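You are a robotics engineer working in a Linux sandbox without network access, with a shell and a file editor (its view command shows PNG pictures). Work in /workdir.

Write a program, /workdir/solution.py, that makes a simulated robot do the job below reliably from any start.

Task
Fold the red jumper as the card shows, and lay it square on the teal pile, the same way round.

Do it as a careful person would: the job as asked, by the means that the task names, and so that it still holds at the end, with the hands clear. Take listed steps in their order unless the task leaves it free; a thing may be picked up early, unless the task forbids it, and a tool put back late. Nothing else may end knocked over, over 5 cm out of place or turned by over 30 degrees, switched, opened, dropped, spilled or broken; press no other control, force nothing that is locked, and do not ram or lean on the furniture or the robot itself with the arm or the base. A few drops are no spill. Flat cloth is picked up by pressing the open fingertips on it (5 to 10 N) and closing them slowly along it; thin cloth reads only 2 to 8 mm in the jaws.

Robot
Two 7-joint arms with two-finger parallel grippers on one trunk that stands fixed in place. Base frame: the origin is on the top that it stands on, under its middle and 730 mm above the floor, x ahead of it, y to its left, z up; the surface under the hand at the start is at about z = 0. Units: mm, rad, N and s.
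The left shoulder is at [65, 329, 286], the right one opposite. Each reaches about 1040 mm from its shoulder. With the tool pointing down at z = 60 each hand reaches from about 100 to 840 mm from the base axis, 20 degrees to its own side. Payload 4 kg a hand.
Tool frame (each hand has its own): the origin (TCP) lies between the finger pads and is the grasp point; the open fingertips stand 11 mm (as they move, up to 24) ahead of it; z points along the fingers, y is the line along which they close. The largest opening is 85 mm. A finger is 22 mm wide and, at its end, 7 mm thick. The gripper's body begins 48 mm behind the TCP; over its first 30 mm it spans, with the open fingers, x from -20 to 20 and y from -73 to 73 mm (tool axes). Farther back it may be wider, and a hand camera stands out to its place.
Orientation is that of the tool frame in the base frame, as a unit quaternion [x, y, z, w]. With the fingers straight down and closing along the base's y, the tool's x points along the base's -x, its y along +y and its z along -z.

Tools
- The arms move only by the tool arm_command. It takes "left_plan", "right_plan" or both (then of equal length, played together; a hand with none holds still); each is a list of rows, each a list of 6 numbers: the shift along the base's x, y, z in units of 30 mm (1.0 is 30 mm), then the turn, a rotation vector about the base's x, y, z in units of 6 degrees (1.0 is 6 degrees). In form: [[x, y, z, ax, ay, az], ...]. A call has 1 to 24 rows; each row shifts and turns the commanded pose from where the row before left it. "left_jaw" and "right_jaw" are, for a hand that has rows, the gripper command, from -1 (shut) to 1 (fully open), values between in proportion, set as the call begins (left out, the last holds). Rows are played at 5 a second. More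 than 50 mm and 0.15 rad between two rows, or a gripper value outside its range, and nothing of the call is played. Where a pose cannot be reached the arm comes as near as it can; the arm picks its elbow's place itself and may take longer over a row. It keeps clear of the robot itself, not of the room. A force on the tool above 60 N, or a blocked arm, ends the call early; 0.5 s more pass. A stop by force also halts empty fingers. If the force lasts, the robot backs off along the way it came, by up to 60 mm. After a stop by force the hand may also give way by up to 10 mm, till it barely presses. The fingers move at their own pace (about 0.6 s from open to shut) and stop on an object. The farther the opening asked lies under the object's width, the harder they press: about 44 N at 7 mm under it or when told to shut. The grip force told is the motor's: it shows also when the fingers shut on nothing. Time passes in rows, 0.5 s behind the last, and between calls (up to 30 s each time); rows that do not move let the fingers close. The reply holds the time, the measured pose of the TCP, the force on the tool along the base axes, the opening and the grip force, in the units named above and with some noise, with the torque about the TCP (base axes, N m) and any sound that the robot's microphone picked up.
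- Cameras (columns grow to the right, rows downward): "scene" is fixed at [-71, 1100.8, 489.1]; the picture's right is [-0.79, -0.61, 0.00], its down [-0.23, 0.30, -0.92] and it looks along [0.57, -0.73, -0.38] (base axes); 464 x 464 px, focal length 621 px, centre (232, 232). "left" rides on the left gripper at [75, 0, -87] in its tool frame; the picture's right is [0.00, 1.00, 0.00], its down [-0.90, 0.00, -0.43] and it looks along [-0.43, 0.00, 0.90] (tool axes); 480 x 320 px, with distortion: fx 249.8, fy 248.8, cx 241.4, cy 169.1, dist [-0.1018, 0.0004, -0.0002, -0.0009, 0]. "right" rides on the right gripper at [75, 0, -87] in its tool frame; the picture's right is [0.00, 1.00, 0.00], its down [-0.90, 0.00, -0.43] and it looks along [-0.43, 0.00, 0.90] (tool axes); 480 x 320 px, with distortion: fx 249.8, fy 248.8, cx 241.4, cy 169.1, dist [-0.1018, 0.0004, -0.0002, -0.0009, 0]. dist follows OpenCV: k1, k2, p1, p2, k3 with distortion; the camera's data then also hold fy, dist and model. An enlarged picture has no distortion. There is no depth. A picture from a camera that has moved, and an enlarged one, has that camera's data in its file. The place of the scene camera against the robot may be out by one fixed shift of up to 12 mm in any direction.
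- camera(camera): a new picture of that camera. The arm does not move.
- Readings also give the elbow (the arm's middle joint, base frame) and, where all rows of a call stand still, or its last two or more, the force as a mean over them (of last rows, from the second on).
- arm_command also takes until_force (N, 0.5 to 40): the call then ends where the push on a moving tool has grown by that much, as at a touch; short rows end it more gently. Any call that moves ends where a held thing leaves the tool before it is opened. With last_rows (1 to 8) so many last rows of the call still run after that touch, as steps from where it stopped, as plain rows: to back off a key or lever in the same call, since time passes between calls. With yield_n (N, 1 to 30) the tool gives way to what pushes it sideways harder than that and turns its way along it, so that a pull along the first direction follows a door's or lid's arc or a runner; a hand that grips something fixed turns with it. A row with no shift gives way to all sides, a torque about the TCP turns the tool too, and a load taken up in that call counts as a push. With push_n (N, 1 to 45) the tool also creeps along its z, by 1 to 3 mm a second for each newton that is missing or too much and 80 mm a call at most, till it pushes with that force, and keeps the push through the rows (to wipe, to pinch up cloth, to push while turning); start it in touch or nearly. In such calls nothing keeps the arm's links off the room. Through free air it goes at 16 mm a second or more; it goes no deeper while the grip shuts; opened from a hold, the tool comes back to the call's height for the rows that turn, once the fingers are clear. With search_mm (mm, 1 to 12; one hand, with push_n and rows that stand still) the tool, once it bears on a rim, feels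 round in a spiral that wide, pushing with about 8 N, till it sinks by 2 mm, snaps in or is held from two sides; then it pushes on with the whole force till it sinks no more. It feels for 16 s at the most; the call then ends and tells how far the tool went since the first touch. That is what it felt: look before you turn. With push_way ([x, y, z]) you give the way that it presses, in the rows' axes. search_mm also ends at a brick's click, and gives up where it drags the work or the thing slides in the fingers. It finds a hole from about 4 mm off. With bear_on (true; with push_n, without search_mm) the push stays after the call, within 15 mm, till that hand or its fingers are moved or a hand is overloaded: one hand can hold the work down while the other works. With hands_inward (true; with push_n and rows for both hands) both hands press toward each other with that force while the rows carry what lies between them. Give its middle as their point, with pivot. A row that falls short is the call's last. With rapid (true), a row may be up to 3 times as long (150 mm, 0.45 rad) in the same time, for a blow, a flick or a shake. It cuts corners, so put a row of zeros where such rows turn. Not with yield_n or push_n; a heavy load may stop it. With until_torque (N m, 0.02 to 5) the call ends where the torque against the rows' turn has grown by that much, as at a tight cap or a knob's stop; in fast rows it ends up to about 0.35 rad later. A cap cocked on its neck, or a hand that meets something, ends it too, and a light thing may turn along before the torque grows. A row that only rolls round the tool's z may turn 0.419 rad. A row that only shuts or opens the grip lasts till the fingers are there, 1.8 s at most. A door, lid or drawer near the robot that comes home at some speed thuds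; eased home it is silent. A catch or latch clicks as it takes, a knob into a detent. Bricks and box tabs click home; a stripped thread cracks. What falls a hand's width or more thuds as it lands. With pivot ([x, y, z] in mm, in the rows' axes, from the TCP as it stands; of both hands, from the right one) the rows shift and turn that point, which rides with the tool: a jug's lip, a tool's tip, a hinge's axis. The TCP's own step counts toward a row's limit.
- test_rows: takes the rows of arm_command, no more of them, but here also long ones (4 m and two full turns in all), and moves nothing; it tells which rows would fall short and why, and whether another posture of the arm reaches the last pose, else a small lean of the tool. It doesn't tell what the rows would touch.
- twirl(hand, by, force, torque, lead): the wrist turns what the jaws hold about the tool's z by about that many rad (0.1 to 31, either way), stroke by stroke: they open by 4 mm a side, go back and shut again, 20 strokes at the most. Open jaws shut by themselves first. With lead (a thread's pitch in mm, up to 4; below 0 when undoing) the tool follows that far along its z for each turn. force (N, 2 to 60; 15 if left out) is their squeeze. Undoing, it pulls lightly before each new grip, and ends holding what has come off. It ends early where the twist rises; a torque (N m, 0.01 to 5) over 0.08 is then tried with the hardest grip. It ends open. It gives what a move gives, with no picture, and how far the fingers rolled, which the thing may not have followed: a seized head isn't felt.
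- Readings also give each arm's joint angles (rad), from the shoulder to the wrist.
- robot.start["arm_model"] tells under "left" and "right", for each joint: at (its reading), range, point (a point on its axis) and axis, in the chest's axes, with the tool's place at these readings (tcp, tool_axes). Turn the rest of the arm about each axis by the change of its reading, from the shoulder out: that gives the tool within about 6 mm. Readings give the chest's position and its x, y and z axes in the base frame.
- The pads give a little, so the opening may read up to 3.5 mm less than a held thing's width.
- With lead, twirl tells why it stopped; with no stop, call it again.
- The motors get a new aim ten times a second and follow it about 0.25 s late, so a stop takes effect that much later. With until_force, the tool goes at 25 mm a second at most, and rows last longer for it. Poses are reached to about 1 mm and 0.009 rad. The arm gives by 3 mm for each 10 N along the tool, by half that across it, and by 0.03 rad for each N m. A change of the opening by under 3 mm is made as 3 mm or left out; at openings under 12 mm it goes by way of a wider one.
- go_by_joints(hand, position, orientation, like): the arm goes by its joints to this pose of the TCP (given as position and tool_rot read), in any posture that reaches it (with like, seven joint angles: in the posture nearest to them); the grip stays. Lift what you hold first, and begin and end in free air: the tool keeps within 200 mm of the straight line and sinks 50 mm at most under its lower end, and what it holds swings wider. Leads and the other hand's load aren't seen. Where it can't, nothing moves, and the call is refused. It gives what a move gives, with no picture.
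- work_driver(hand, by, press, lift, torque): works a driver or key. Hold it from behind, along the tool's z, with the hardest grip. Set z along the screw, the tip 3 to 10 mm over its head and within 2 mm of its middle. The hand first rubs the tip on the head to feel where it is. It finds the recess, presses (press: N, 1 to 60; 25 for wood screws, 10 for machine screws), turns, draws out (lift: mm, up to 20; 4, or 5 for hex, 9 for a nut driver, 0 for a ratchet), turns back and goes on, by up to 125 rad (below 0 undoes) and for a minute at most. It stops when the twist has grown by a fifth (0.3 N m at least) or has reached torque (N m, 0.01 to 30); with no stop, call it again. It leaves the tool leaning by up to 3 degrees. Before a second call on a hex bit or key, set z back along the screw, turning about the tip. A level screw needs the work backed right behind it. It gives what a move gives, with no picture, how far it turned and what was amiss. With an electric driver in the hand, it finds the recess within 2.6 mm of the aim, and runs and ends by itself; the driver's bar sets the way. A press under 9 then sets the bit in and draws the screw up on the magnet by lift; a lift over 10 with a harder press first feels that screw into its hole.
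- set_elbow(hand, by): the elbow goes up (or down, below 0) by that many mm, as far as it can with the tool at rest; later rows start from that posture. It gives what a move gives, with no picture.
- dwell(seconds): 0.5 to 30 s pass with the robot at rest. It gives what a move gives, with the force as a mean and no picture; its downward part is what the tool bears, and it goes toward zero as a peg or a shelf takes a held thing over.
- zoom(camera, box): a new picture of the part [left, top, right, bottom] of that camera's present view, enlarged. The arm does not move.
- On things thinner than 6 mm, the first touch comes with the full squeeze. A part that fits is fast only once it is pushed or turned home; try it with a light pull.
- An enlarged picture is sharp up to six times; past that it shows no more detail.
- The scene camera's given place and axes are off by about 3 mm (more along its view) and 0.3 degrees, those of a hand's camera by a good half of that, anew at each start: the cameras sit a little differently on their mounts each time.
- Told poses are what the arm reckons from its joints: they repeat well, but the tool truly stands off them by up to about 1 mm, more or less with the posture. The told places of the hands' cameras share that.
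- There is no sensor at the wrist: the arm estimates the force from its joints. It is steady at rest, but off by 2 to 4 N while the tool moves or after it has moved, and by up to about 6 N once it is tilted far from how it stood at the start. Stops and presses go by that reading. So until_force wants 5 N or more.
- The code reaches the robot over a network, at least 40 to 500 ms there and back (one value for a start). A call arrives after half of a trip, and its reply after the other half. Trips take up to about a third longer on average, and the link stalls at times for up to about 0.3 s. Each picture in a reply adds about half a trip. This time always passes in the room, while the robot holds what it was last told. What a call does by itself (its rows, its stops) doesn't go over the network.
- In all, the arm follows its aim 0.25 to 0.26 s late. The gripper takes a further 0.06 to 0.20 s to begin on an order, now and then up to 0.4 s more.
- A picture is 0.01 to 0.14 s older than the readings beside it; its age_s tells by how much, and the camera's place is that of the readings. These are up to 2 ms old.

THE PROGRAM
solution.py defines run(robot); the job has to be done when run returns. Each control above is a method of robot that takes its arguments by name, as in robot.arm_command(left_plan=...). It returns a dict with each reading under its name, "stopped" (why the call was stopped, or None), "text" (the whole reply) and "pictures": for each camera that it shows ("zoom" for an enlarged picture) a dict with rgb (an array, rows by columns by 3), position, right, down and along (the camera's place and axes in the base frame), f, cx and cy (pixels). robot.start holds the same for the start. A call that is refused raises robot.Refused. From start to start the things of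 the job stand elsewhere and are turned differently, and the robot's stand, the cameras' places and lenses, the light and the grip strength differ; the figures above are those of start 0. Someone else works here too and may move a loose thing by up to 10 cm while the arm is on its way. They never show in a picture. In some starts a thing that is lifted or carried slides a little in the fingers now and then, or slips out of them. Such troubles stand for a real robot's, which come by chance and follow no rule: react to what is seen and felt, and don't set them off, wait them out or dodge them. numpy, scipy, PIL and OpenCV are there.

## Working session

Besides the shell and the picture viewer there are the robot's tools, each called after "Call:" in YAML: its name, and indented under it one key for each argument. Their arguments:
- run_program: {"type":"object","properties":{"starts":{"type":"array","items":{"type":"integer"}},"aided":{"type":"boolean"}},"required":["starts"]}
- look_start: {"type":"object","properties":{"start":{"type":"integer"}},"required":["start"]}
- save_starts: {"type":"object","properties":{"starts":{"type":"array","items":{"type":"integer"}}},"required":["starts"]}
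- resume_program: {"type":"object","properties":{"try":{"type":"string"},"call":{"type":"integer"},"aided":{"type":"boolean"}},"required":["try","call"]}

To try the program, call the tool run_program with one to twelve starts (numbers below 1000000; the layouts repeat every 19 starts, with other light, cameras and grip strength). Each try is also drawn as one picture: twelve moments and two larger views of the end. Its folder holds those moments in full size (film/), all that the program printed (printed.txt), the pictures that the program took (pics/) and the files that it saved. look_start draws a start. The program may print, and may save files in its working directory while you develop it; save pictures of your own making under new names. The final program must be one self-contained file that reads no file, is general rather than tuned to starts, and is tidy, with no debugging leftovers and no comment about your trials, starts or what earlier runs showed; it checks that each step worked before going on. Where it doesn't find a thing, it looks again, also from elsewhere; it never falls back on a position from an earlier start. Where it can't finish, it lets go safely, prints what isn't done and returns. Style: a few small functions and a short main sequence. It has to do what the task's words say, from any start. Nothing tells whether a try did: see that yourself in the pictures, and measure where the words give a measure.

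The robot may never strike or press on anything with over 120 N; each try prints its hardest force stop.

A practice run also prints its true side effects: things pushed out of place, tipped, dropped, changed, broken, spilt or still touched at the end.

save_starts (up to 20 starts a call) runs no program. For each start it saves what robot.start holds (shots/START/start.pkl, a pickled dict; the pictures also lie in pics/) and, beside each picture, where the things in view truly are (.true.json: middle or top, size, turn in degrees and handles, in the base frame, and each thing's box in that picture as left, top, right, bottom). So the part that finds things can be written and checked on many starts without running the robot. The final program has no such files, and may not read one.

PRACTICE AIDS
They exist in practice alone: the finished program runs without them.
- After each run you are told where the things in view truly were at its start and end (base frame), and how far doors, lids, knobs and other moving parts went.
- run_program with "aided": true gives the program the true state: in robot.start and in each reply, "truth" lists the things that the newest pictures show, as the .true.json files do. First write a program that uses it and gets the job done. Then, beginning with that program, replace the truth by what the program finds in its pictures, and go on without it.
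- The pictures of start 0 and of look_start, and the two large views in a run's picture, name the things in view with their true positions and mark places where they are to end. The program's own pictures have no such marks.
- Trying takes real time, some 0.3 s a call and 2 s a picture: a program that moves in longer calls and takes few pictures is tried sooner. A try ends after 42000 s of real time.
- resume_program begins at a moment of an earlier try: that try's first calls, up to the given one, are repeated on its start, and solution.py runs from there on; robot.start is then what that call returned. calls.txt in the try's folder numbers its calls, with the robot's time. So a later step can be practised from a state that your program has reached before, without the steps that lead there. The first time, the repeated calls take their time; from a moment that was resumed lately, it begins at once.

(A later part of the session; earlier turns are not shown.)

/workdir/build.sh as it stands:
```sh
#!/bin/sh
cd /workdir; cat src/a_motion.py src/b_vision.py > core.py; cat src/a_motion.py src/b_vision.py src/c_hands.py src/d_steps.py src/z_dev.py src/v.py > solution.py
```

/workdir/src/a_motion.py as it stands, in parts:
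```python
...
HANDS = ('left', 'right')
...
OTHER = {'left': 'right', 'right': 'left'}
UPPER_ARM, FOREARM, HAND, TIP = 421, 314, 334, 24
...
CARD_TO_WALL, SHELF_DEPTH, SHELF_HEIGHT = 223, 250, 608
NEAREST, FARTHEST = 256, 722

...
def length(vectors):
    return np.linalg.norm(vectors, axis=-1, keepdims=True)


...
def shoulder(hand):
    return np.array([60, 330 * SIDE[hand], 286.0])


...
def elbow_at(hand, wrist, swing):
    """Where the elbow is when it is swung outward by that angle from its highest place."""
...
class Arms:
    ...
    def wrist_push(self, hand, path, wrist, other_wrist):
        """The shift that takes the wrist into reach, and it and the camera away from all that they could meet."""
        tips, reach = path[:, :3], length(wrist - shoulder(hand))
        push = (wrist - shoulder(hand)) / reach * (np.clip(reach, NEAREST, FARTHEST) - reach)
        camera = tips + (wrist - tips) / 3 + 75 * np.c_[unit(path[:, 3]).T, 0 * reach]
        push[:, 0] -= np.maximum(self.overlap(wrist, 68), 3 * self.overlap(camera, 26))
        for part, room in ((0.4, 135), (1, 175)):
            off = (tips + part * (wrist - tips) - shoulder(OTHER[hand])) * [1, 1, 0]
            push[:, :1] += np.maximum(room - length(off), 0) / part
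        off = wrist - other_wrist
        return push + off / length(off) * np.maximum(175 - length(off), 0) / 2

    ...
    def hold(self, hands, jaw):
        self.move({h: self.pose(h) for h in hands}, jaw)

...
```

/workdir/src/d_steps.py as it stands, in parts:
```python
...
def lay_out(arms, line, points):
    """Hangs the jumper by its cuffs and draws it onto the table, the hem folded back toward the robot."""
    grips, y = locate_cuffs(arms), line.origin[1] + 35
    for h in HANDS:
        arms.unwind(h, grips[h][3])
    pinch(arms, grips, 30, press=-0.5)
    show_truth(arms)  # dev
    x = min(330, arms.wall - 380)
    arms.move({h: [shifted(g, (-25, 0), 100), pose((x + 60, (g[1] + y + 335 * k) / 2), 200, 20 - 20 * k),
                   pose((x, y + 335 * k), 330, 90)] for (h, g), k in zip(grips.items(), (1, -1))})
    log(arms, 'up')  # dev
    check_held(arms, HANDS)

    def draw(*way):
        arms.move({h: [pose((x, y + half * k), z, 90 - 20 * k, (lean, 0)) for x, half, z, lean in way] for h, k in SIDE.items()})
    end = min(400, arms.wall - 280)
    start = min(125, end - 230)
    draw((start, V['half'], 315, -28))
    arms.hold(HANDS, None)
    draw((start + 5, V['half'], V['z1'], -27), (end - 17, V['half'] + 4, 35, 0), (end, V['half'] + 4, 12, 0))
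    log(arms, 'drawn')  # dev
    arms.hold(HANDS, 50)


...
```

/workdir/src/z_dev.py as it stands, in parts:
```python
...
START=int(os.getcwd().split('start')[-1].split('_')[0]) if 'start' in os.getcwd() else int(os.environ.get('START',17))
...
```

```bash
cd /workdir && grep -v "^   *\(left\|right\)" runs/021_start44/log.txt | grep -v "^\[down\|^\[shut" | cut -c1-180; echo; grep -v "^\[down\|^\[shut" runs/021_start19/log.txt | cut -c1-180 | sed -n 8,70p
```

```text
variant {'half': 312, 'z1': 200, 'hem_a': 24, 'spread': 3, 'pull': 20, 'cuff_v': 35, 'untwist': 0, 'land': 18, 'bite': 38, 'tilt': 12, 'roll': -45, 'out_z': 76, 'stroke_z': 0, 'pat
[heap] t=29.6 real=24 l:[497, 38, 180, 90, 0, 0] F[2, 1, 0] w40.3 sw-2 r:[497, -182, 180, -90, 0, 0] F[0, 0, 0] w40.3 sw0
    tips [506.2 -14.1] [ 521.1 -184.8] [ 16.1 -26.6]
[heap held] t=37.2 real=208 l:[390, 151, 200, 45, 0, 0] F[3, 2, 0] w85.2 sw2 r:[485, -97, 14, 0, 0, 1] F[-1, 0, 10] w16.8 sw12
[pinched] t=69.9 real=413 l:[516, -14, 0, -115, 0, 0] F[2, 2, 0] w0.0 sw2 r:[531, -184, 2, -62, 0, 0] F[0, 0, 0] w0.0 sw0
[up] t=77.3 real=419 l:[330, 166, 330, 90, 0, 0] F[1, 1, 0] w0.0 sw2 r:[330, -502, 331, 90, 0, 0] F[0, 1, -1] w0.0 sw2
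[drawn] t=82.7 real=424 l:[400, 149, 12, 70, 0, 0] F[2, 2, -1] w0.0 sw-16 r:[401, -483, 12, 110, 0, 0] F[0, 0, 0] w0.0 sw6
[look] t=92.0 real=431 l:[350, -72, 381, 84, 0, 6] F[3, 1, -2] w40.3 sw-28 r:[350, -332, 380, -90, 0, -6] F[0, 1, 0] w40.3 sw4
    lay_out fault -45 220:129/-131 280:135/-137 340:141/-142 ends 216 420
    hem [239.3 -90. ] [ 239.3 -316. ] 420.7
[pinched] t=99.6 real=436 l:[241, -90, 3, 71, 5, -14] F[2, -1, -1] w0.0 sw2 r:[240, -316, 6, -92, -4, -25] F[0, -1, -1] w0.0 sw-6
[flipped] t=103.7 real=439 l:[623, -87, 9, 90, -6, -3] F[2, 1, 1] w0.0 sw6 r:[622, -319, 8, -90, -10, 0] F[-1, 0, 0] w0.0 sw10
[look] t=110.0 real=443 l:[351, -71, 381, 84, 0, 6] F[2, 2, -1] w40.1 sw2 r:[351, -332, 380, -90, 0, -6] F[0, 0, 0] w40.1 sw0
    turn_hem_out fault -45 280:68/-68 340:205/-205 ends 270 624
    frame [ 269.7 -202.6] 1.3316450900736342e-14 30:120/-119 55:177/-176 100:263/-262 160:336/-336 220:143/-142 280:137/-136 340:131/-132 ends 0 354
[pinched] t=120.9 real=450 l:[331, -76, 0, 0, 0, -6] F[3, 1, -1] w0.0 sw12 r:[609, -97, 0, 0, 0, -6] F[0, -2, 2] w0.0 sw16
[laid] t=123.6 real=453 l:[331, -134, 16, 0, 6, 25] F[3, 1, 1] w0.0 sw0 r:[607, -133, 9, 0, 0, 25] F[0, 1, 1] w0.0 sw32
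[laid] t=123.6 real=453 l:[331, -134, 16, 0, 6, 25] F[3, 1, 1] w0.0 sw0 r:[607, -133, 9, 0, 0, 25] F[0, 1, 1] w0.0 sw32
[gone] t=126.8 real=455 l:[331, -156, 91, 0, 6, 25] F[2, 2, 0] w25.9 sw2 r:[608, -154, 85, 0, 0, 25] F[1, 1, 0] w25.9 sw32
[look] t=133.7 real=459 l:[349, -72, 381, 84, 0, 6] F[3, 1, 0] w40.1 sw-8 r:[350, -332, 380, -90, 0, -6] F[0, -1, 0] w40.1 sw0
    fold_side left fault -11 30:87/-119 55:87/-176 100:245/-262 160:211/-336 220:87/-142 280:87/-136 340:87/-132 ends 0 354
[pinched] t=140.2 real=463 l:[399, 53, 0, -9, -1, -6] F[2, 2, 0] w0.0 sw4 r:[391, -533, 220, -45, 0, 0] F[-1, 0, -1] w40.1 sw2
[laid] t=145.7 real=466 l:[527, -237, 14, 72, -5, -9] F[3, 2, -2] w0.0 sw-8 r:[391, -533, 220, -45, 0, 0] F[-1, 0, -1] w40.1 sw2
[laid] t=145.7 real=467 l:[527, -237, 14, 72, -5, -9] F[3, 2, -2] w0.0 sw-8 r:[391, -533, 220, -45, 0, 0] F[-1, 0, -1] w40.1 sw2
[gone] t=147.9 real=468 l:[550, -245, 89, 73, -2, -12] F[2, 0, -2] w25.9 sw-6 r:[391, -533, 220, -45, 0, 0] F[-1, 0, -1] w40.1 sw2
[look] t=152.0 real=470 l:[350, -74, 381, 84, 0, 6] F[3, 0, -2] w40.1 sw-12 r:[350, -334, 380, -90, 0, -6] F[0, 0, 0] w40.1 sw0
    lay_sleeve left fault -38 30:87/-119 55:87/-176 100:87/-262 160:87/-336 220:87/-142 280:87/-136 340:87/-132 ends 0 354
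[pinched] t=163.5 real=477 l:[608, -309, 6, -2, 29, -6] F[2, 1, 2] w0.0 sw-12 r:[332, -328, 2, 0, 4, 9] F[-1, 0, 0] w0.0 sw10
[laid] t=166.0 real=479 l:[608, -273, 11, 0, 0, -25] F[1, 1, -2] w0.0 sw12 r:[332, -271, 16, 0, 6, -25] F[0, -1, 0] w0.0 sw-24
[laid] t=166.0 real=479 l:[608, -273, 11, 0, 0, -25] F[1, 1, -2] w0.0 sw12 r:[332, -271, 16, 0, 6, -25] F[0, -1, 0] w0.0 sw-24
[gone] t=168.7 real=481 l:[608, -250, 85, 0, 0, -24] F[1, 0, -1] w25.9 sw12 r:[332, -248, 92, 0, 6, -25] F[-1, 0, -1] w25.9 sw-22
[look] t=175.7 real=485 l:[350, -73, 380, 84, 0, 6] F[4, 0, -2] w40.1 sw-12 r:[350, -333, 380, -90, 0, -6] F[-1, -2, 1] w40.1 sw6
    fold_side right fault -10 30:87/-88 55:87/-88 100:87/-242 160:87/-208 220:87/-88 280:87/-88 340:87/-88 ends 0 354
[pinched] t=185.1 real=491 l:[392, 128, 220, 45, 0, 0] F[2, 0, -2] w40.1 sw-4 r:[399, -458, 0, 9, 0, 6] F[0, 0, 2] w0.0 sw-4
[laid] t=189.7 real=494 l:[392, 127, 220, 45, 0, 0] F[2, 0, -2] w40.1 sw-4 r:[526, -168, 14, -71, -19, -6] F[0, 0, -1] w0.0 sw-20
[laid] t=189.7 real=494 l:[392, 127, 220, 45, 0, 0] F[2, 0, -2] w40.1 sw-4 r:[526, -168, 14, -71, -19, -6] F[0, 0, -1] w0.0 sw-20
[gone] t=192.7 real=496 l:[392, 127, 220, 45, 0, 0] F[2, 0, -2] w40.1 sw-4 r:[549, -160, 89, -71, -19, -6] F[0, 1, 0] w25.9 sw-22
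[look] t=196.7 real=498 l:[350, -72, 381, 84, 0, 6] F[3, 1, 0] w40.1 sw-12 r:[351, -333, 381, -90, 0, -6] F[0, 0, 0] w40.1 sw6
    lay_sleeve right fault -38 30:87/-88 55:87/-88 100:87/-88 160:87/-88 220:87/-88 280:87/-88 340:87/-88 ends 0 354
[pinched] t=208.2 real=505 l:[598, -141, 2, 90, -6, -10] F[3, 2, 1] w0.0 sw-10 r:[598, -265, 2, -90, -6, 10] F[0, -1, 0] w0.0 sw2
[laid] t=212.2 real=508 l:[314, -140, 22, 90, 22, -10] F[4, 1, -1] w0.0 sw-20 r:[313, -265, 23, -89, 2, 8] F[0, 0, 0] w0.0 sw6
[laid] t=212.2 real=508 l:[314, -140, 22, 90, 22, -10] F[4, 1, -1] w0.0 sw-20 r:[313, -265, 23, -89, 2, 8] F[0, 0, 0] w0.0 sw6
[gone] t=215.4 real=510 l:[289, -141, 98, 90, 22, -10] F[0, 0, -1] w28.1 sw-22 r:[289, -265, 97, -89, 1, 8] F[0, 0, 0] w28.1 sw2
[look] t=218.2 real=512 l:[350, -72, 380, 83, 0, 6] F[3, 1, -1] w40.1 sw-18 r:[349, -334, 381, -90, 0, -6] F[0, 1, 0] w40.1 sw0
    fold_hem fault -39 30:89/-88 55:89/-88 100:89/-88 160:89/-88 ends 0 186
[pinched] t=239.5 real=525 l:[311, -138, 5, 89, 12, -22] F[3, 1, 1] w0.0 sw0 r:[314, -266, 3, 90, 8, -13] F[-3, 0, 5] w0.0 sw-2
[lifted] t=242.9 real=528 l:[393, -137, 235, 90, 0, -12] F[3, 3, -2] w0.0 sw6 r:[393, -267, 235, 90, 0, 10] F[0, 2, 0] w0.0 sw22
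[over] t=247.0 real=531 l:[216, 295, 233, 114, 5, -11] F[2, 0, -1] w0.0 sw12 r:[270, 177, 235, 114, -4, 9] F[0, 0, 1] w0.0 sw38
[placed] t=250.1 real=533 l:[350, 354, 70, 114, -37, -29] F[2, 0, -2] w0.0 sw-18 r:[403, 236, 69, 109, -28, 8] F[-2, 1, 0] w0.0 sw52
[end] t=256.4 real=537 l:[313, 311, 240, 90, 0, 0] F[3, 0, 0] w30.0 sw4 r:[391, -155, 220, 45, 0, 0] F[0, 0, 0] w30.0 sw14
[stroked] t=262.6 real=541 l:[430, 321, 130, 24, -14, -6] F[4, 0, -2] w70.1 sw-8 r:[391, -155, 220, 45, 0, 0] F[0, 0, 0] w30.0 sw14
[end] t=262.6 real=541 l:[430, 321, 130, 24, -14, -6] F[4, 0, -2] w70.1 sw-8 r:[391, -155, 220, 45, 0, 0] F[0, 0, 0] w30.0 sw14
[pat] t=265.3 real=542 l:[260, 296, 62, 24, -9, -4] F[3, -1, 0] w48.0 sw-4 r:[391, -155, 220, 45, 0, 0] F[0, 0, 0] w30.0 sw14
[pat] t=270.4 real=545 l:[300, 208, 62, 24, -9, -4] F[3, -1, 0] w48.0 sw-2 r:[391, -155, 220, 45, 0, 0] F[0, 0, -1] w30.0 sw14
[end] t=271.6 real=546 l:[299, 208, 132, 24, -9, -4] F[2, 0, 1] w48.0 sw-2 r:[391, -155, 220, 45, 0, 0] F[0, 0, -1] w30.0 sw14

[up] t=75.7 real=441 l:[311, 361, 330, 90, 0, 0] F[0, -1, -1] w0.0 sw8 r:[312, -310, 329, 90, 0, 0] F[2, 0, 0] w0.0 sw-2
[drawn] t=81.3 real=447 l:[400, 341, 12, 70, 0, 0] F[0, -1, 0] w0.0 sw-4 r:[400, -292, 12, 110, 0, 0] F[2, 0, 1] w0.0 sw4
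[look] t=91.1 real=454 l:[331, 121, 381, 90, 0, 6] F[1, -1, -1] w40.2 sw0 r:[331, -140, 380, -90, 0, -6] F[1, 1, 0] w39.5 sw-2
    lay_out fault -43 160:133/-133 220:137/-137 280:143/-143 340:331/-331 ends 144 350
    hem [167.3 104. ] [ 167.3 -124. ] 350.7
[pinched] t=96.4 real=458 l:[168, 104, 1, 73, 5, 2] F[1, 0, 2] w0.0 sw-4 r:[168, -124, 2, -75, 5, -6] F[2, 0, 2] w0.0 sw-6
      left [1.353, 0.546, 0.147, 2.494, 0.12, 0.113, -2.627] [113.1, 117.0, 645.0]
      right [1.417, 0.553, 0.209, 2.491, 0.075, 0.178, -2.621] [100.0, -111.1, 643.0]
[flipped] t=100.4 real=461 l:[555, 107, 9, 90, -10, 0] F[-1, -1, 0] w0.0 sw-4 r:[555, -127, 7, -90, -10, 0] F[0, 0, 1] w0.0 sw-6
[look] t=107.2 real=466 l:[332, 120, 380, 90, 0, 6] F[2, 0, 0] w39.9 sw0 r:[331, -140, 380, -90, 0, -6] F[2, -1, 0] w39.9 sw0
    turn_hem_out fault -47 220:94/-94 280:225/-225 340:339/-340 ends 200 556
    frame [201.7 -10. ] 1.3027551975274565e-14 30:125/-124 55:181/-181 100:267/-267 160:336/-336 220:143/-143 280:137/-137 340:133/-133 ends -2 354
[pinched] t=117.9 real=473 l:[263, 116, 0, 0, 0, -6] F[0, 0, 0] w0.0 sw4 r:[539, 97, 0, 0, 0, -6] F[2, 2, 2] w0.0 sw0
      left [0.641, 0.565, -0.099, 2.424, -0.304, 0.091, -0.424] [242.9, 200.0, 642.3]
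      right [0.78, 1.127, 0.047, 0.883, 0.03, 1.203, -0.777] [334.2, -66.0, 465.8]
[laid] t=120.0 real=475 l:[264, 58, 16, 0, 6, 25] F[1, 1, -1] w0.0 sw-18 r:[539, 59, 12, 0, 0, 25] F[2, 1, 2] w0.0 sw18
      left [1.484, 0.799, 0.454, 1.876, -0.038, 0.869, -1.065] [91.8, 28.0, 577.0]
      right [0.284, 0.937, -0.339, 1.496, -0.218, 0.548, -0.281] [385.9, -241.0, 536.9]
[laid] t=120.0 real=475 l:[264, 58, 16, 0, 6, 25] F[1, 1, -1] w0.0 sw-18 r:[539, 59, 12, 0, 0, 25] F[2, 1, 2] w0.0 sw18
[gone] t=123.6 real=478 l:[265, 36, 90, 0, 6, 25] F[1, -1, 0] w25.9 sw-16 r:[539, 37, 86, 0, 0, 25] F[2, 0, 0] w25.9 sw16
      left [1.51, 0.679, 0.48, 1.766, 0.003, 1.096, -1.073] [81.9, 65.0, 612.0]
      right [0.241, 0.794, -0.344, 1.499, -0.223, 0.691, -0.298] [351.0, -264.0, 582.1]
[look] t=129.9 real=482 l:[332, 120, 380, 90, 0, 6] F[1, -1, 1] w39.9 sw-6 r:[331, -140, 379, -90, 0, -6] F[1, 1, 0] w39.9 sw0
    fold_side left fault -11 30:87/-124 55:87/-181 100:253/-267 160:191/-336 220:87/-143 280:87/-137 340:87/-133 ends -2 354
[pinched] t=140.2 real=488 l:[329, 246, 0, -8, -1, -6] F[-2, 0, 1] w0.0 sw6 r:[331, -339, 220, -45, 0, 0] F[0, 0, 2] w39.9 sw2
      left [0.058, 0.572, -0.148, 2.405, -0.161, 0.164, 0.115] [287.0, 322.1, 639.9]
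      right [0.417, -0.021, 0.452, 2.098, 0.01, 1.065, -0.756] [57.0, -338.1, 707.0]
[laid] t=145.1 real=492 l:[458, -44, 15, 70, -19, 7] F[-1, -1, 0] w0.0 sw-12 r:[331, -339, 220, -45, 0, 0] F[0, 0, 1] w39.9 sw2
      left [0.796, 1.108, 0.29, 0.967, -0.354, 1.449, -1.742] [328.2, 64.0, 472.1]
      right [0.417, -0.021, 0.452, 2.098, 0.01, 1.065, -0.756] [57.0, -338.1, 707.0]
[laid] t=145.1 real=492 l:[458, -44, 15, 70, -19, 7] F[-1, -1, 0] w0.0 sw-12 r:[331, -339, 220, -45, 0, 0] F[0, 0, 1] w39.9 sw2
[gone] t=147.7 real=493 l:[481, -52, 91, 70, -19, 7] F[-1, -4, 0] w25.9 sw-12 r:[331, -339, 220, -45, 0, 0] F[0, 0, 2] w39.9 sw2
      left [0.764, 1.086, 0.297, 0.752, -0.342, 1.674, -1.784] [333.1, 76.1, 480.1]
      right [0.417, -0.021, 0.452, 2.098, 0.01, 1.065, -0.756] [57.0, -338.1, 707.0]
[look] t=151.0 real=495 l:[331, 121, 380, 90, 0, 6] F[1, 0, -1] w39.9 sw-4 r:[331, -140, 380, -90, 0, -6] F[1, 0, -1] w39.9 sw2
    lay_sleeve left fault -39 30:87/-124 55:87/-181 100:87/-267 160:87/-336 220:87/-143 280:87/-137 340:87/-133 ends -2 354
[pinched] t=163.5 real=503 l:[539, -116, -1, 0, 0, 6] F[1, 0, -1] w0.0 sw8 r:[264, -135, 0, 0, 0, 6] F[2, 0, 1] w0.0 sw4
      left [0.757, 1.175, -0.086, 0.784, 0.159, 1.264, -0.85] [346.1, 66.9, 448.8]
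      right [0.59, 0.557, -0.098, 2.459, -0.394, 0.073, -0.281] [247.9, -211.1, 643.0]
[laid] t=165.5 real=504 l:[539, -80, 11, 0, 0, -25] F[0, -1, 1] w0.0 sw22 r:[263, -78, 15, 0, 6, -25] F[2, 1, 1] w0.0 sw-18
      left [0.267, 0.972, -0.436, 1.459, -0.051, 0.541, -0.443] [395.2, 243.9, 524.8]
      right [1.48, 0.782, 0.469, 1.937, -0.04, 0.826, -1.044] [92.9, -33.2, 581.9]
[laid] t=165.5 real=504 l:[539, -80, 11, 0, 0, -25] F[0, -1, 1] w0.0 sw22 r:[263, -78, 15, 0, 6, -25] F[2, 1, 1] w0.0 sw-18
[gone] t=168.7 real=507 l:[540, -57, 84, 0, 0, -25] F[-1, -1, 1] w25.9 sw22 r:[264, -56, 91, 0, 6, -25] F[2, -1, 0] w25.9 sw-16
      left [0.201, 0.841, -0.483, 1.466, -0.042, 0.677, -0.468] [367.2, 274.2, 569.1]
      right [1.517, 0.651, 0.503, 1.829, 0.007, 1.059, -1.058] [80.1, -74.0, 618.9]
[look] t=174.8 real=510 l:[331, 119, 380, 90, 0, 5] F[1, 1, -1] w39.9 sw2 r:[331, -140, 379, -90, 0, -6] F[2, 1, 1] w39.9 sw-4
    fold_side right fault -11 30:87/-87 55:87/-87 100:87/-251 160:87/-189 220:87/-87 280:87/-87 340:87/-87 ends -2 354
[pinched] t=184.0 real=516 l:[331, 320, 220, 45, 0, 0] F[0, 0, 1] w39.9 sw2 r:[329, -266, 1, 8, 0, 6] F[2, 1, 1] w0.0 sw6
      left [0.321, -0.017, 0.283, 2.098, 0.009, 1.059, -0.831] [55.9, 337.1, 707.1]
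      right [-0.012, 0.567, -0.148, 2.421, -0.175, 0.155, 0.204] [285.0, -338.1, 641.0]
[laid] t=188.7 real=519 l:[331, 320, 220, 45, 0, 0] F[0, 0, 1] w39.9 sw2 r:[458, 25, 16, -71, -19, -6] F[1, 0, 3] w0.0 sw-12
      left [0.321, -0.019, 0.283, 2.098, 0.009, 1.058, -0.831] [55.9, 337.1, 707.1]
      right [0.775, 1.073, 0.279, 1.042, -0.342, 1.405, -1.71] [329.1, -74.8, 485.2]
[laid] t=188.7 real=519 l:[331, 320, 220, 45, 0, 0] F[0, 0, 1] w39.9 sw2 r:[458, 25, 16, -71, -19, -6] F[1, 0, 3] w0.0 sw-12
[gone] t=191.1 real=521 l:[331, 320, 220, 45, 0, 0] F[0, 0, 1] w39.9 sw2 r:[481, 32, 91, -71, -19, -6] F[1, 0, 2] w25.9 sw-12
      left [0.321, -0.017, 0.283, 2.098, 0.009, 1.059, -0.831] [55.9, 337.1, 707.1]
      right [0.745, 1.042, 0.288, 0.846, -0.325, 1.621, -1.747] [331.0, -86.9, 495.8]
[look] t=194.8 real=523 l:[331, 120, 380, 90, 0, 6] F[0, -1, -1] w39.9 sw2 r:[330, -140, 379, -90, 0, -6] F[0, -1, 2] w39.9 sw-2
    lay_sleeve right fault -39 30:87/-87 55:87/-87 100:87/-87 160:87/-87 220:87/-87 280:87/-87 340:87/-87 ends -2 354
[pinched] t=201.1 real=528 l:[530, 52, 3, 90, -6, -10] F[0, 0, 0] w0.0 sw6 r:[530, -71, 2, -90, -6, 10] F[1, -1, 2] w0.0 sw-12
      left [0.358, 0.894, -0.096, 1.463, -0.168, 0.817, -1.873] [369.1, 219.8, 549.9]
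      right [0.548, 0.894, 0.302, 1.492, -0.564, 0.908, -1.543] [344.0, -163.1, 548.1]
```

```bash
cd /workdir && python3 - <<'EOF'
import re
p='src/a_motion.py'; s=open(p).read()
old=s[s.index("        for part, room in ((0.4, 135), (1, 175)):"):s.index("        off = wrist - other_wrist")]
new='''        for h, part, room in ((hand, 0.4, 130), (OTHER[hand], 0.4, 135), (OTHER[hand], 1, 175)):
            off = (tips + part * (wrist - tips) - shoulder(h)) * [1, 1, 0]
            push[:, :1] += np.maximum(room - length(off), 0) / part
        forearm = (wrist - elbow_at(hand, wrist, 0)) / FOREARM
        bend = np.arccos(np.clip((forearm * (tips - wrist)).sum(1, keepdims=True) / HAND, -1, 1))
        push -= forearm * 150 * np.maximum(bend - MOST_BEND, 0)
'''
s=s.replace(old,new).replace("NEAREST, FARTHEST = 256, 722","NEAREST, FARTHEST, MOST_BEND = 256, 722, 1.94")
open(p,'w').write(s)
p='src/d_steps.py'; s=open(p).read()
s=s.replace("""    end = min(400, arms.wall - 280)
    start = min(125, end - 230)
    draw((start, V['half'], 315, -28))
    arms.hold(HANDS, None)
    draw((start + 5, V['half'], V['z1'], -27),""","""    end = min(430, arms.wall - 280)
    draw((125, V['half'], 315, -28))
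    arms.hold(HANDS, None)
    draw((130, V['half'], V['z1'], -27),""")
open(p,'w').write(s)
EOF
cat > src/v.py <<'EOF'
V=dict(half=312,z1=200,hem_a=24,spread=3,pull=20,cuff_v=35,untwist=0,land=18,bite=38,tilt=12,roll=-45,out_z=76,stroke_z=0,pat_u=-55,pat_z=62)
V.update({1:dict(z1=170,untwist=1),2:dict(z1=230),3:dict(z1=170,cuff_v=55),5:dict(untwist=1,cuff_v=55),6:dict(z1=230,pat_z=55),8:dict(z1=230,untwist=1,stroke_z=-5),
 9:dict(half=305,cuff_v=55),12:dict(z1=170,half=305,stroke_z=-5),13:dict(half=305,untwist=1,pat_z=55),15:dict(z1=170,pat_u=-70),17:dict(z1=230,half=305,cuff_v=55)}.get(START%19,{}))
EOF
./build.sh; python3 my/dry.py 9 6 2>&1 | grep -v "^\[down\|^\[shut\|fault\|^\[look" | cut -c1-200; for k in 1 5 8 13; do START=$k Q=1 python3 my/dry.py $k | grep -E "KIN|Trouble|Error|rows" | cut -c1-160; done
```

```text
===== 9
variant {'half': 305, 'z1': 230, 'hem_a': 24, 'spread': 3, 'pull': 20, 'cuff_v': 55, 'untwist': 0, 'land': 18, 'bite': 38, 'tilt': 12, 'roll': -45, 'out_z': 76, 'stroke_z': 0, 'pat_u': -55, 'pat_z': 6
[heap] t=0.0 real=0 l:[480, 401, 180, 90, 0, 0] F[0, 0, 0] w40.0 sw8 r:[480, 181, 180, -87, 0, 0] F[0, 0, 0] w40.0 sw8
    tips [460.9 350.7] [529.2 193.9] [ 15.5 -18.2]
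[up] t=0.0 real=1 l:[330, 427, 330, 90, 0, 0] F[0, 0, 0] w7 sw8 r:[330, -243, 330, 90, 0, 0] F[0, 0, 0] w7 sw8
[drawn] t=0.0 real=1 l:[430, 401, 12, 70, 0, 0] F[0, 0, 0] w7 sw8 r:[430, -217, 12, 110, 0, 0] F[0, 0, 0] w7 sw8
    hem [199.3 170. ] [199.3 -56. ] 380.7
   KIN left [181. 166. 175.] [158. 114. 479.] 306 [ 0.05  0.12 -1.18  2.33  0.29  0.93 -2.99] gap 174 []
   KIN right [198. -57.  24.] [176. -67. 333.] 292 [ 0.97  0.58 -0.25  2.38  0.94  0.24  2.88] gap 175 []
[flipped] t=0.0 real=2 l:[582, 173, 8, 90, -10, 0] F[0, 0, 0] w7 sw8 r:[582, -59, 8, -90, -10, 0] F[0, 0, 0] w7 sw8
    frame [229.7  56.6] 1.2833392714506498e-14 30:119/-120 55:176/-177 100:262/-263 160:336/-336 220:142/-143 280:136/-137 340:132/-131 ends 0 354
   KIN left [292. 203.  24.] [293. 235. 333.] 256 [ 0.19  0.56 -0.26  2.49  0.56  0.08 -0.97] gap 211 []
[laid] t=0.0 real=3 l:[292, 125, 16, 0, 6, 25] F[0, 0, 0] w7 sw8 r:[568, 127, 11, 0, 0, 25] F[0, 0, 0] w7 sw8
[laid] t=0.0 real=3 l:[478, 3, 15, 65, -18, 8] F[0, 0, 0] w7 sw8 r:[385, -273, 220, -45, 0, 0] F[0, 0, 0] w40.0 sw8
[laid] t=0.0 real=4 l:[568, -14, 11, 0, 0, -25] F[0, 0, 0] w7 sw8 r:[292, -11, 16, 0, 6, -25] F[0, 0, 0] w7 sw8
[laid] t=0.0 real=5 l:[385, 387, 220, 45, 0, 0] F[0, 0, 0] w40.0 sw8 r:[479, 110, 15, -65, -18, -8] F[0, 0, 0] w7 sw8
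   KIN left [332. 123. 141.] [249. 176. 435.] 286 [ 0.17  0.21 -0.6   2.4   0.62  0.3  -2.88] gap 167 []
[laid] t=0.0 real=5 l:[274, 119, 23, 91, 15, 1] F[0, 0, 0] w7 sw8 r:[274, -5, 23, -90, 22, 10] F[0, 0, 0] w7 sw8
   KIN left [254. 136. 141.] [192. 132. 445.] 286 [ 0.36  0.18 -0.71  2.4   0.56  0.59 -3.11] gap 164 []
   KIN left [242. 120. 175.] [178. 120. 478.] 308 [ 0.04  0.12 -1.11  2.32  0.46  0.73 -3.05] gap 169 []
[lifted] t=0.0 real=6 l:[352, 121, 235, 90, 0, -12] F[0, 0, 0] w7 sw8 r:[352, -9, 235, 90, 0, 10] F[0, 0, 0] w7 sw8
[over] t=0.0 real=6 l:[226, 727, 234, 99, 2, -12] F[0, 0, 0] w7 sw8 r:[246, 599, 234, 98, 2, 48] F[0, 0, 0] w7 sw8
[placed] t=0.0 real=7 l:[369, 750, 70, 98, -37, -13] F[0, 0, 0] w7 sw8 r:[390, 622, 70, 69, 7, 63] F[0, 0, 0] w7 sw8
[stroked] t=0.0 real=7 l:[439, 695, 130, 9, -15, -2] F[0, 0, 0] w70.0 sw8 r:[385, 248, 220, 45, 0, 0] F[0, 0, 0] w30.000000000000004 sw8
[pat] t=0.0 real=7 l:[268, 717, 62, 9, -10, -2] F[0, 0, 0] w48.0 sw8 r:[385, 248, 220, 45, 0, 0] F[0, 0, 0] w30.000000000000004 sw8
[pat] t=0.0 real=7 l:[283, 622, 62, 9, -10, -2] F[0, 0, 0] w48.0 sw8 r:[385, 248, 220, 45, 0, 0] F[0, 0, 0] w30.000000000000004 sw8
rows 574
===== 6
   KIN right [ 366. -280.  333.] [ 365. -280.  643.] 472 [-1.3   0.09 -1.57  1.77  0.09  1.37  2.85] gap 344 []
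variant {'half': 305, 'z1': 230, 'hem_a': 24, 'spread': 3, 'pull': 20, 'cuff_v': 55, 'untwist': 0, 'land': 18, 'bite': 38, 'tilt': 12, 'roll': -45, 'out_z': 76, 'stroke_z': 0, 'pat_u': -55, 'pat_z': 6
[heap] t=0.0 real=7 l:[490, 28, 180, 90, 0, 0] F[0, 0, 0] w40.0 sw8 r:[490, -192, 180, -90, 0, 0] F[0, 0, 0] w40.0 sw8
    tips [505.7 -16.9] [ 520.9 -187.3] [ 22.9 -20.5]
[up] t=0.0 real=8 l:[330, 162, 330, 90, 0, 0] F[0, 0, 0] w7 sw8 r:[330, -508, 330, 90, 0, 0] F[0, 0, 0] w7 sw8
[drawn] t=0.0 real=8 l:[430, 136, 12, 70, 0, 0] F[0, 0, 0] w7 sw8 r:[430, -482, 12, 110, 0, 0] F[0, 0, 0] w7 sw8
    hem [199.3 -96. ] [ 199.3 -322. ] 380.7
   KIN left [180. -90. 113.] [148. -17. 413.] 380 [ 1.09  0.45 -0.31  2.09  0.48  0.4  -2.92] gap 177 []
   KIN right [ 203. -310.   26.] [ 251. -160.  293.] 256 [ 0.57  0.72 -0.21  2.49  0.76  0.58  3.12] gap 158 []
[flipped] t=0.0 real=9 l:[582, -93, 8, 90, -10, 0] F[0, 0, 0] w7 sw8 r:[582, -325, 8, -90, -10, 0] F[0, 0, 0] w7 sw8
    frame [ 229.7 -208.6] 1.3316450900736342e-14 30:120/-119 55:177/-176 100:263/-262 160:336/-336 220:143/-142 280:137/-136 340:131/-132 ends 0 354
[laid] t=0.0 real=10 l:[292, -141, 16, 0, 6, 25] F[0, 0, 0] w7 sw8 r:[568, -138, 11, 0, 0, 25] F[0, 0, 0] w7 sw8
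[laid] t=0.0 real=10 l:[479, -262, 15, 67, -7, -6] F[0, 0, 0] w7 sw8 r:[389, -539, 220, -45, 0, 0] F[0, 0, 0] w40.0 sw8
   KIN left [ 556. -330.  126.] [ 398. -297.  391.] 720 [ 1.05  1.25 -0.15  0.41  0.6   1.17 -1.17] gap 134 []
[laid] t=0.0 real=11 l:[568, -278, 11, 0, 0, -25] F[0, 0, 0] w7 sw8 r:[292, -277, 16, 0, 6, -25] F[0, 0, 0] w7 sw8
[laid] t=0.0 real=12 l:[389, 121, 220, 45, 0, 0] F[0, 0, 0] w40.0 sw8 r:[478, -155, 15, -65, -18, -8] F[0, 0, 0] w7 sw8
   KIN left [ 356. -143.  153.] [285. -90. 450.] 503 [ 0.92  0.58 -0.24  1.66  0.41  0.7  -2.97] gap 168 []
[laid] t=0.0 real=13 l:[274, -147, 23, 90, 22, -10] F[0, 0, 0] w7 sw8 r:[274, -271, 23, -88, -6, 8] F[0, 0, 0] w7 sw8
   KIN left [ 252. -127.  140.] [165. -87. 435.] 455 [ 1.14  0.52 -0.27  1.83  0.62  0.7   2.92] gap 176 []
   KIN left [ 297. -104.  187.] [261. -68. 493.] 491 [ 0.9   0.46 -0.29  1.7   0.25  0.85 -2.87] gap 235 []
   KIN right [ 249. -265.   56.] [ 249. -170.  351.] 256 [ 0.48  0.49 -0.29  2.49  0.77  0.53  0.05] gap 134 []
   KIN left [ 271. -135.   39.] [215. -26. 324.] 390 [ 1.    0.69 -0.22  2.06  1.61  0.16  2.  ] gap 127 []
[lifted] t=0.0 real=13 l:[352, -143, 235, 90, 0, -12] F[0, 0, 0] w7 sw8 r:[352, -273, 235, 90, 0, 10] F[0, 0, 0] w7 sw8
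[over] t=0.0 real=14 l:[218, 289, 234, 114, 5, -11] F[0, 0, 0] w7 sw8 r:[271, 170, 234, 114, -4, 9] F[0, 0, 0] w7 sw8
[placed] t=0.0 real=14 l:[350, 348, 70, 114, -36, -29] F[0, 0, 0] w7 sw8 r:[403, 229, 70, 109, -27, 8] F[0, 0, 0] w7 sw8
[stroked] t=0.0 real=14 l:[431, 313, 130, 24, -14, -6] F[0, 0, 0] w70.0 sw8 r:[389, -162, 220, 45, 0, 0] F[0, 0, 0] w30.000000000000004 sw8
[pat] t=0.0 real=14 l:[261, 289, 62, 24, -9, -4] F[0, 0, 0] w48.0 sw8 r:[389, -162, 220, 45, 0, 0] F[0, 0, 0] w30.000000000000004 sw8
[pat] t=0.0 real=14 l:[300, 202, 62, 24, -9, -4] F[0, 0, 0] w48.0 sw8 r:[389, -162, 220, 45, 0, 0] F[0, 0, 0] w30.000000000000004 sw8
rows 571
   KIN left [180. 136. 175.] [155. 103. 482.] 314 [ 0.18  0.12 -1.09  2.3   0.28  0.88 -2.92] gap 193 []
   KIN left [216. 137.  55.] [199. 116. 364.] 267 [ 0.75  0.45 -0.31  2.45  0.66  0.36  3.12] gap 207 []
   KIN left [292. 171.  24.] [292. 204. 333.] 268 [ 0.31  0.57 -0.26  2.45  0.51  0.1  -1.03] gap 220 []
   KIN left [362. 300. 154.] [366. 332. 463.] 354 [-0.42  0.26 -0.5   2.18  0.02  0.75  2.88] gap 622 []
   KIN left [332.  91. 141.] [249. 144. 435.] 304 [ 0.34  0.25 -0.52  2.34  0.66  0.34 -2.99] gap 167 []
   KIN left [253. 105. 141.] [179. 117. 441.] 289 [ 0.5   0.2  -0.64  2.38  0.65  0.55  3.02] gap 169 []
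   KIN left [242.  90. 175.] [178. 123. 477.] 306 [ 0.02  0.12 -1.12  2.33  0.45  0.62 -3.05] gap 181 []
   KIN right [415. 609.  80.] [331. 333. 193.] 722 [ 1.16  1.54 -0.14  0.38 -0.98  0.07  1.57] gap 269 []
   KIN right [434. 616. 152.] [338. 335. 239.] 722 [ 1.15  1.48 -0.14  0.38 -1.39  0.04  2.26] gap 272 []
rows 615
   KIN right [ 181. -234.  175.] [ 158. -135.  468.] 284 [-0.11  0.11 -1.3   2.4   0.34  1.03 -3.  ] gap 170 []
   KIN right [ 183. -232.   25.] [ 187. -109.  309.] 256 [ 0.88  0.66 -0.23  2.49  0.7   0.5   2.9 ] gap 165 []
   KIN left [564. -11. 136.] [564. -11. 446.] 629 [ 0.51  0.86 -0.18  1.1   0.15  1.19 -2.25] gap 238 [array([564.,  64., 223.])]
   KIN left [356. -63. 153.] [285. -10. 450.] 439 [ 0.77  0.46 -0.3   1.89  0.44  0.58 -2.93] gap 168 []
   KIN right [ 272. -189.   47.] [ 243. -164.  354.] 256 [ 0.51  0.48 -0.3   2.49  0.97  0.31  2.97] gap 139 []
   KIN left [256. -31. 158.] [197.  -4. 462.] 401 [ 0.89  0.35 -0.37  2.02  0.44  0.69 -3.12] gap 178 []
   KIN left [259. -40. 183.] [210.  13. 484.] 403 [ 0.79  0.3  -0.43  2.01  0.34  0.66 -3.  ] gap 214 []
   KIN left [277. -57.  55.] [246.  24. 353.] 364 [ 0.84  0.59 -0.25  2.14  0.57  0.17  3.14] gap 147 []
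rows 613
   KIN right [ 180. -138.  175.] [ 156. -105.  482.] 313 [ 0.14  0.12 -1.11  2.31  0.28  0.88 -2.92] gap 189 []
   KIN left [216.  85.  54.] [202.  85. 364.] 294 [ 0.82  0.48 -0.3   2.37  0.56  0.34 -3.03] gap 193 []
   KIN left [362. 248. 154.] [366. 280. 463.] 357 [-0.24  0.26 -0.48  2.17  0.03  0.73  2.87] gap 622 []
   KIN right [ 292. -175.   24.] [ 292. -207.  333.] 266 [ 0.29  0.57 -0.26  2.46  0.52  0.09 -1.03] gap 219 []
   KIN left [332.  38. 141.] [249.  91. 435.] 339 [ 0.56  0.31 -0.42  2.23  0.66  0.4  -3.1 ] gap 167 []
   KIN right [ 254. -108.  141.] [ 180. -118.  442.] 289 [ 0.49  0.19 -0.65  2.39  0.64  0.55  3.04] gap 177 []
   KIN left [242.  41. 177.] [178. 105. 474.] 316 [ 0.3   0.15 -0.87  2.3   0.46  0.51 -3.1 ] gap 185 []
rows 608
   KIN left [180. 149. 175.] [156. 106. 481.] 312 [ 0.16  0.12 -1.1   2.31  0.29  0.91 -2.96] gap 181 []
   KIN right [198. -74.  24.] [176. -74. 333.] 285 [ 0.95  0.58 -0.25  2.4   0.92  0.25  2.87] gap 179 []
   KIN left [292. 186.  24.] [292. 218. 333.] 261 [ 0.25  0.57 -0.26  2.47  0.56  0.08 -1.03] gap 222 []
   KIN left [362. 316. 154.] [366. 348. 463.] 354 [-0.47  0.26 -0.49  2.18  0.03  0.75  2.88] gap 623 []
   KIN left [332. 105. 141.] [249. 158. 435.] 296 [ 0.27  0.23 -0.55  2.36  0.64  0.32 -2.95] gap 167 []
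   KIN left [254. 118. 141.] [184. 123. 443.] 288 [ 0.44  0.19 -0.67  2.39  0.61  0.57  3.09] gap 167 []
   KIN left [242. 105. 175.] [178. 121. 478.] 307 [ 0.03  0.12 -1.12  2.33  0.45  0.67 -3.05] gap 175 []
rows 608
```

```bash
cd /workdir && mkdir -p old/src022 && cp src/*.py old/src022/ && ./build.sh
```

```text
(no output)
```

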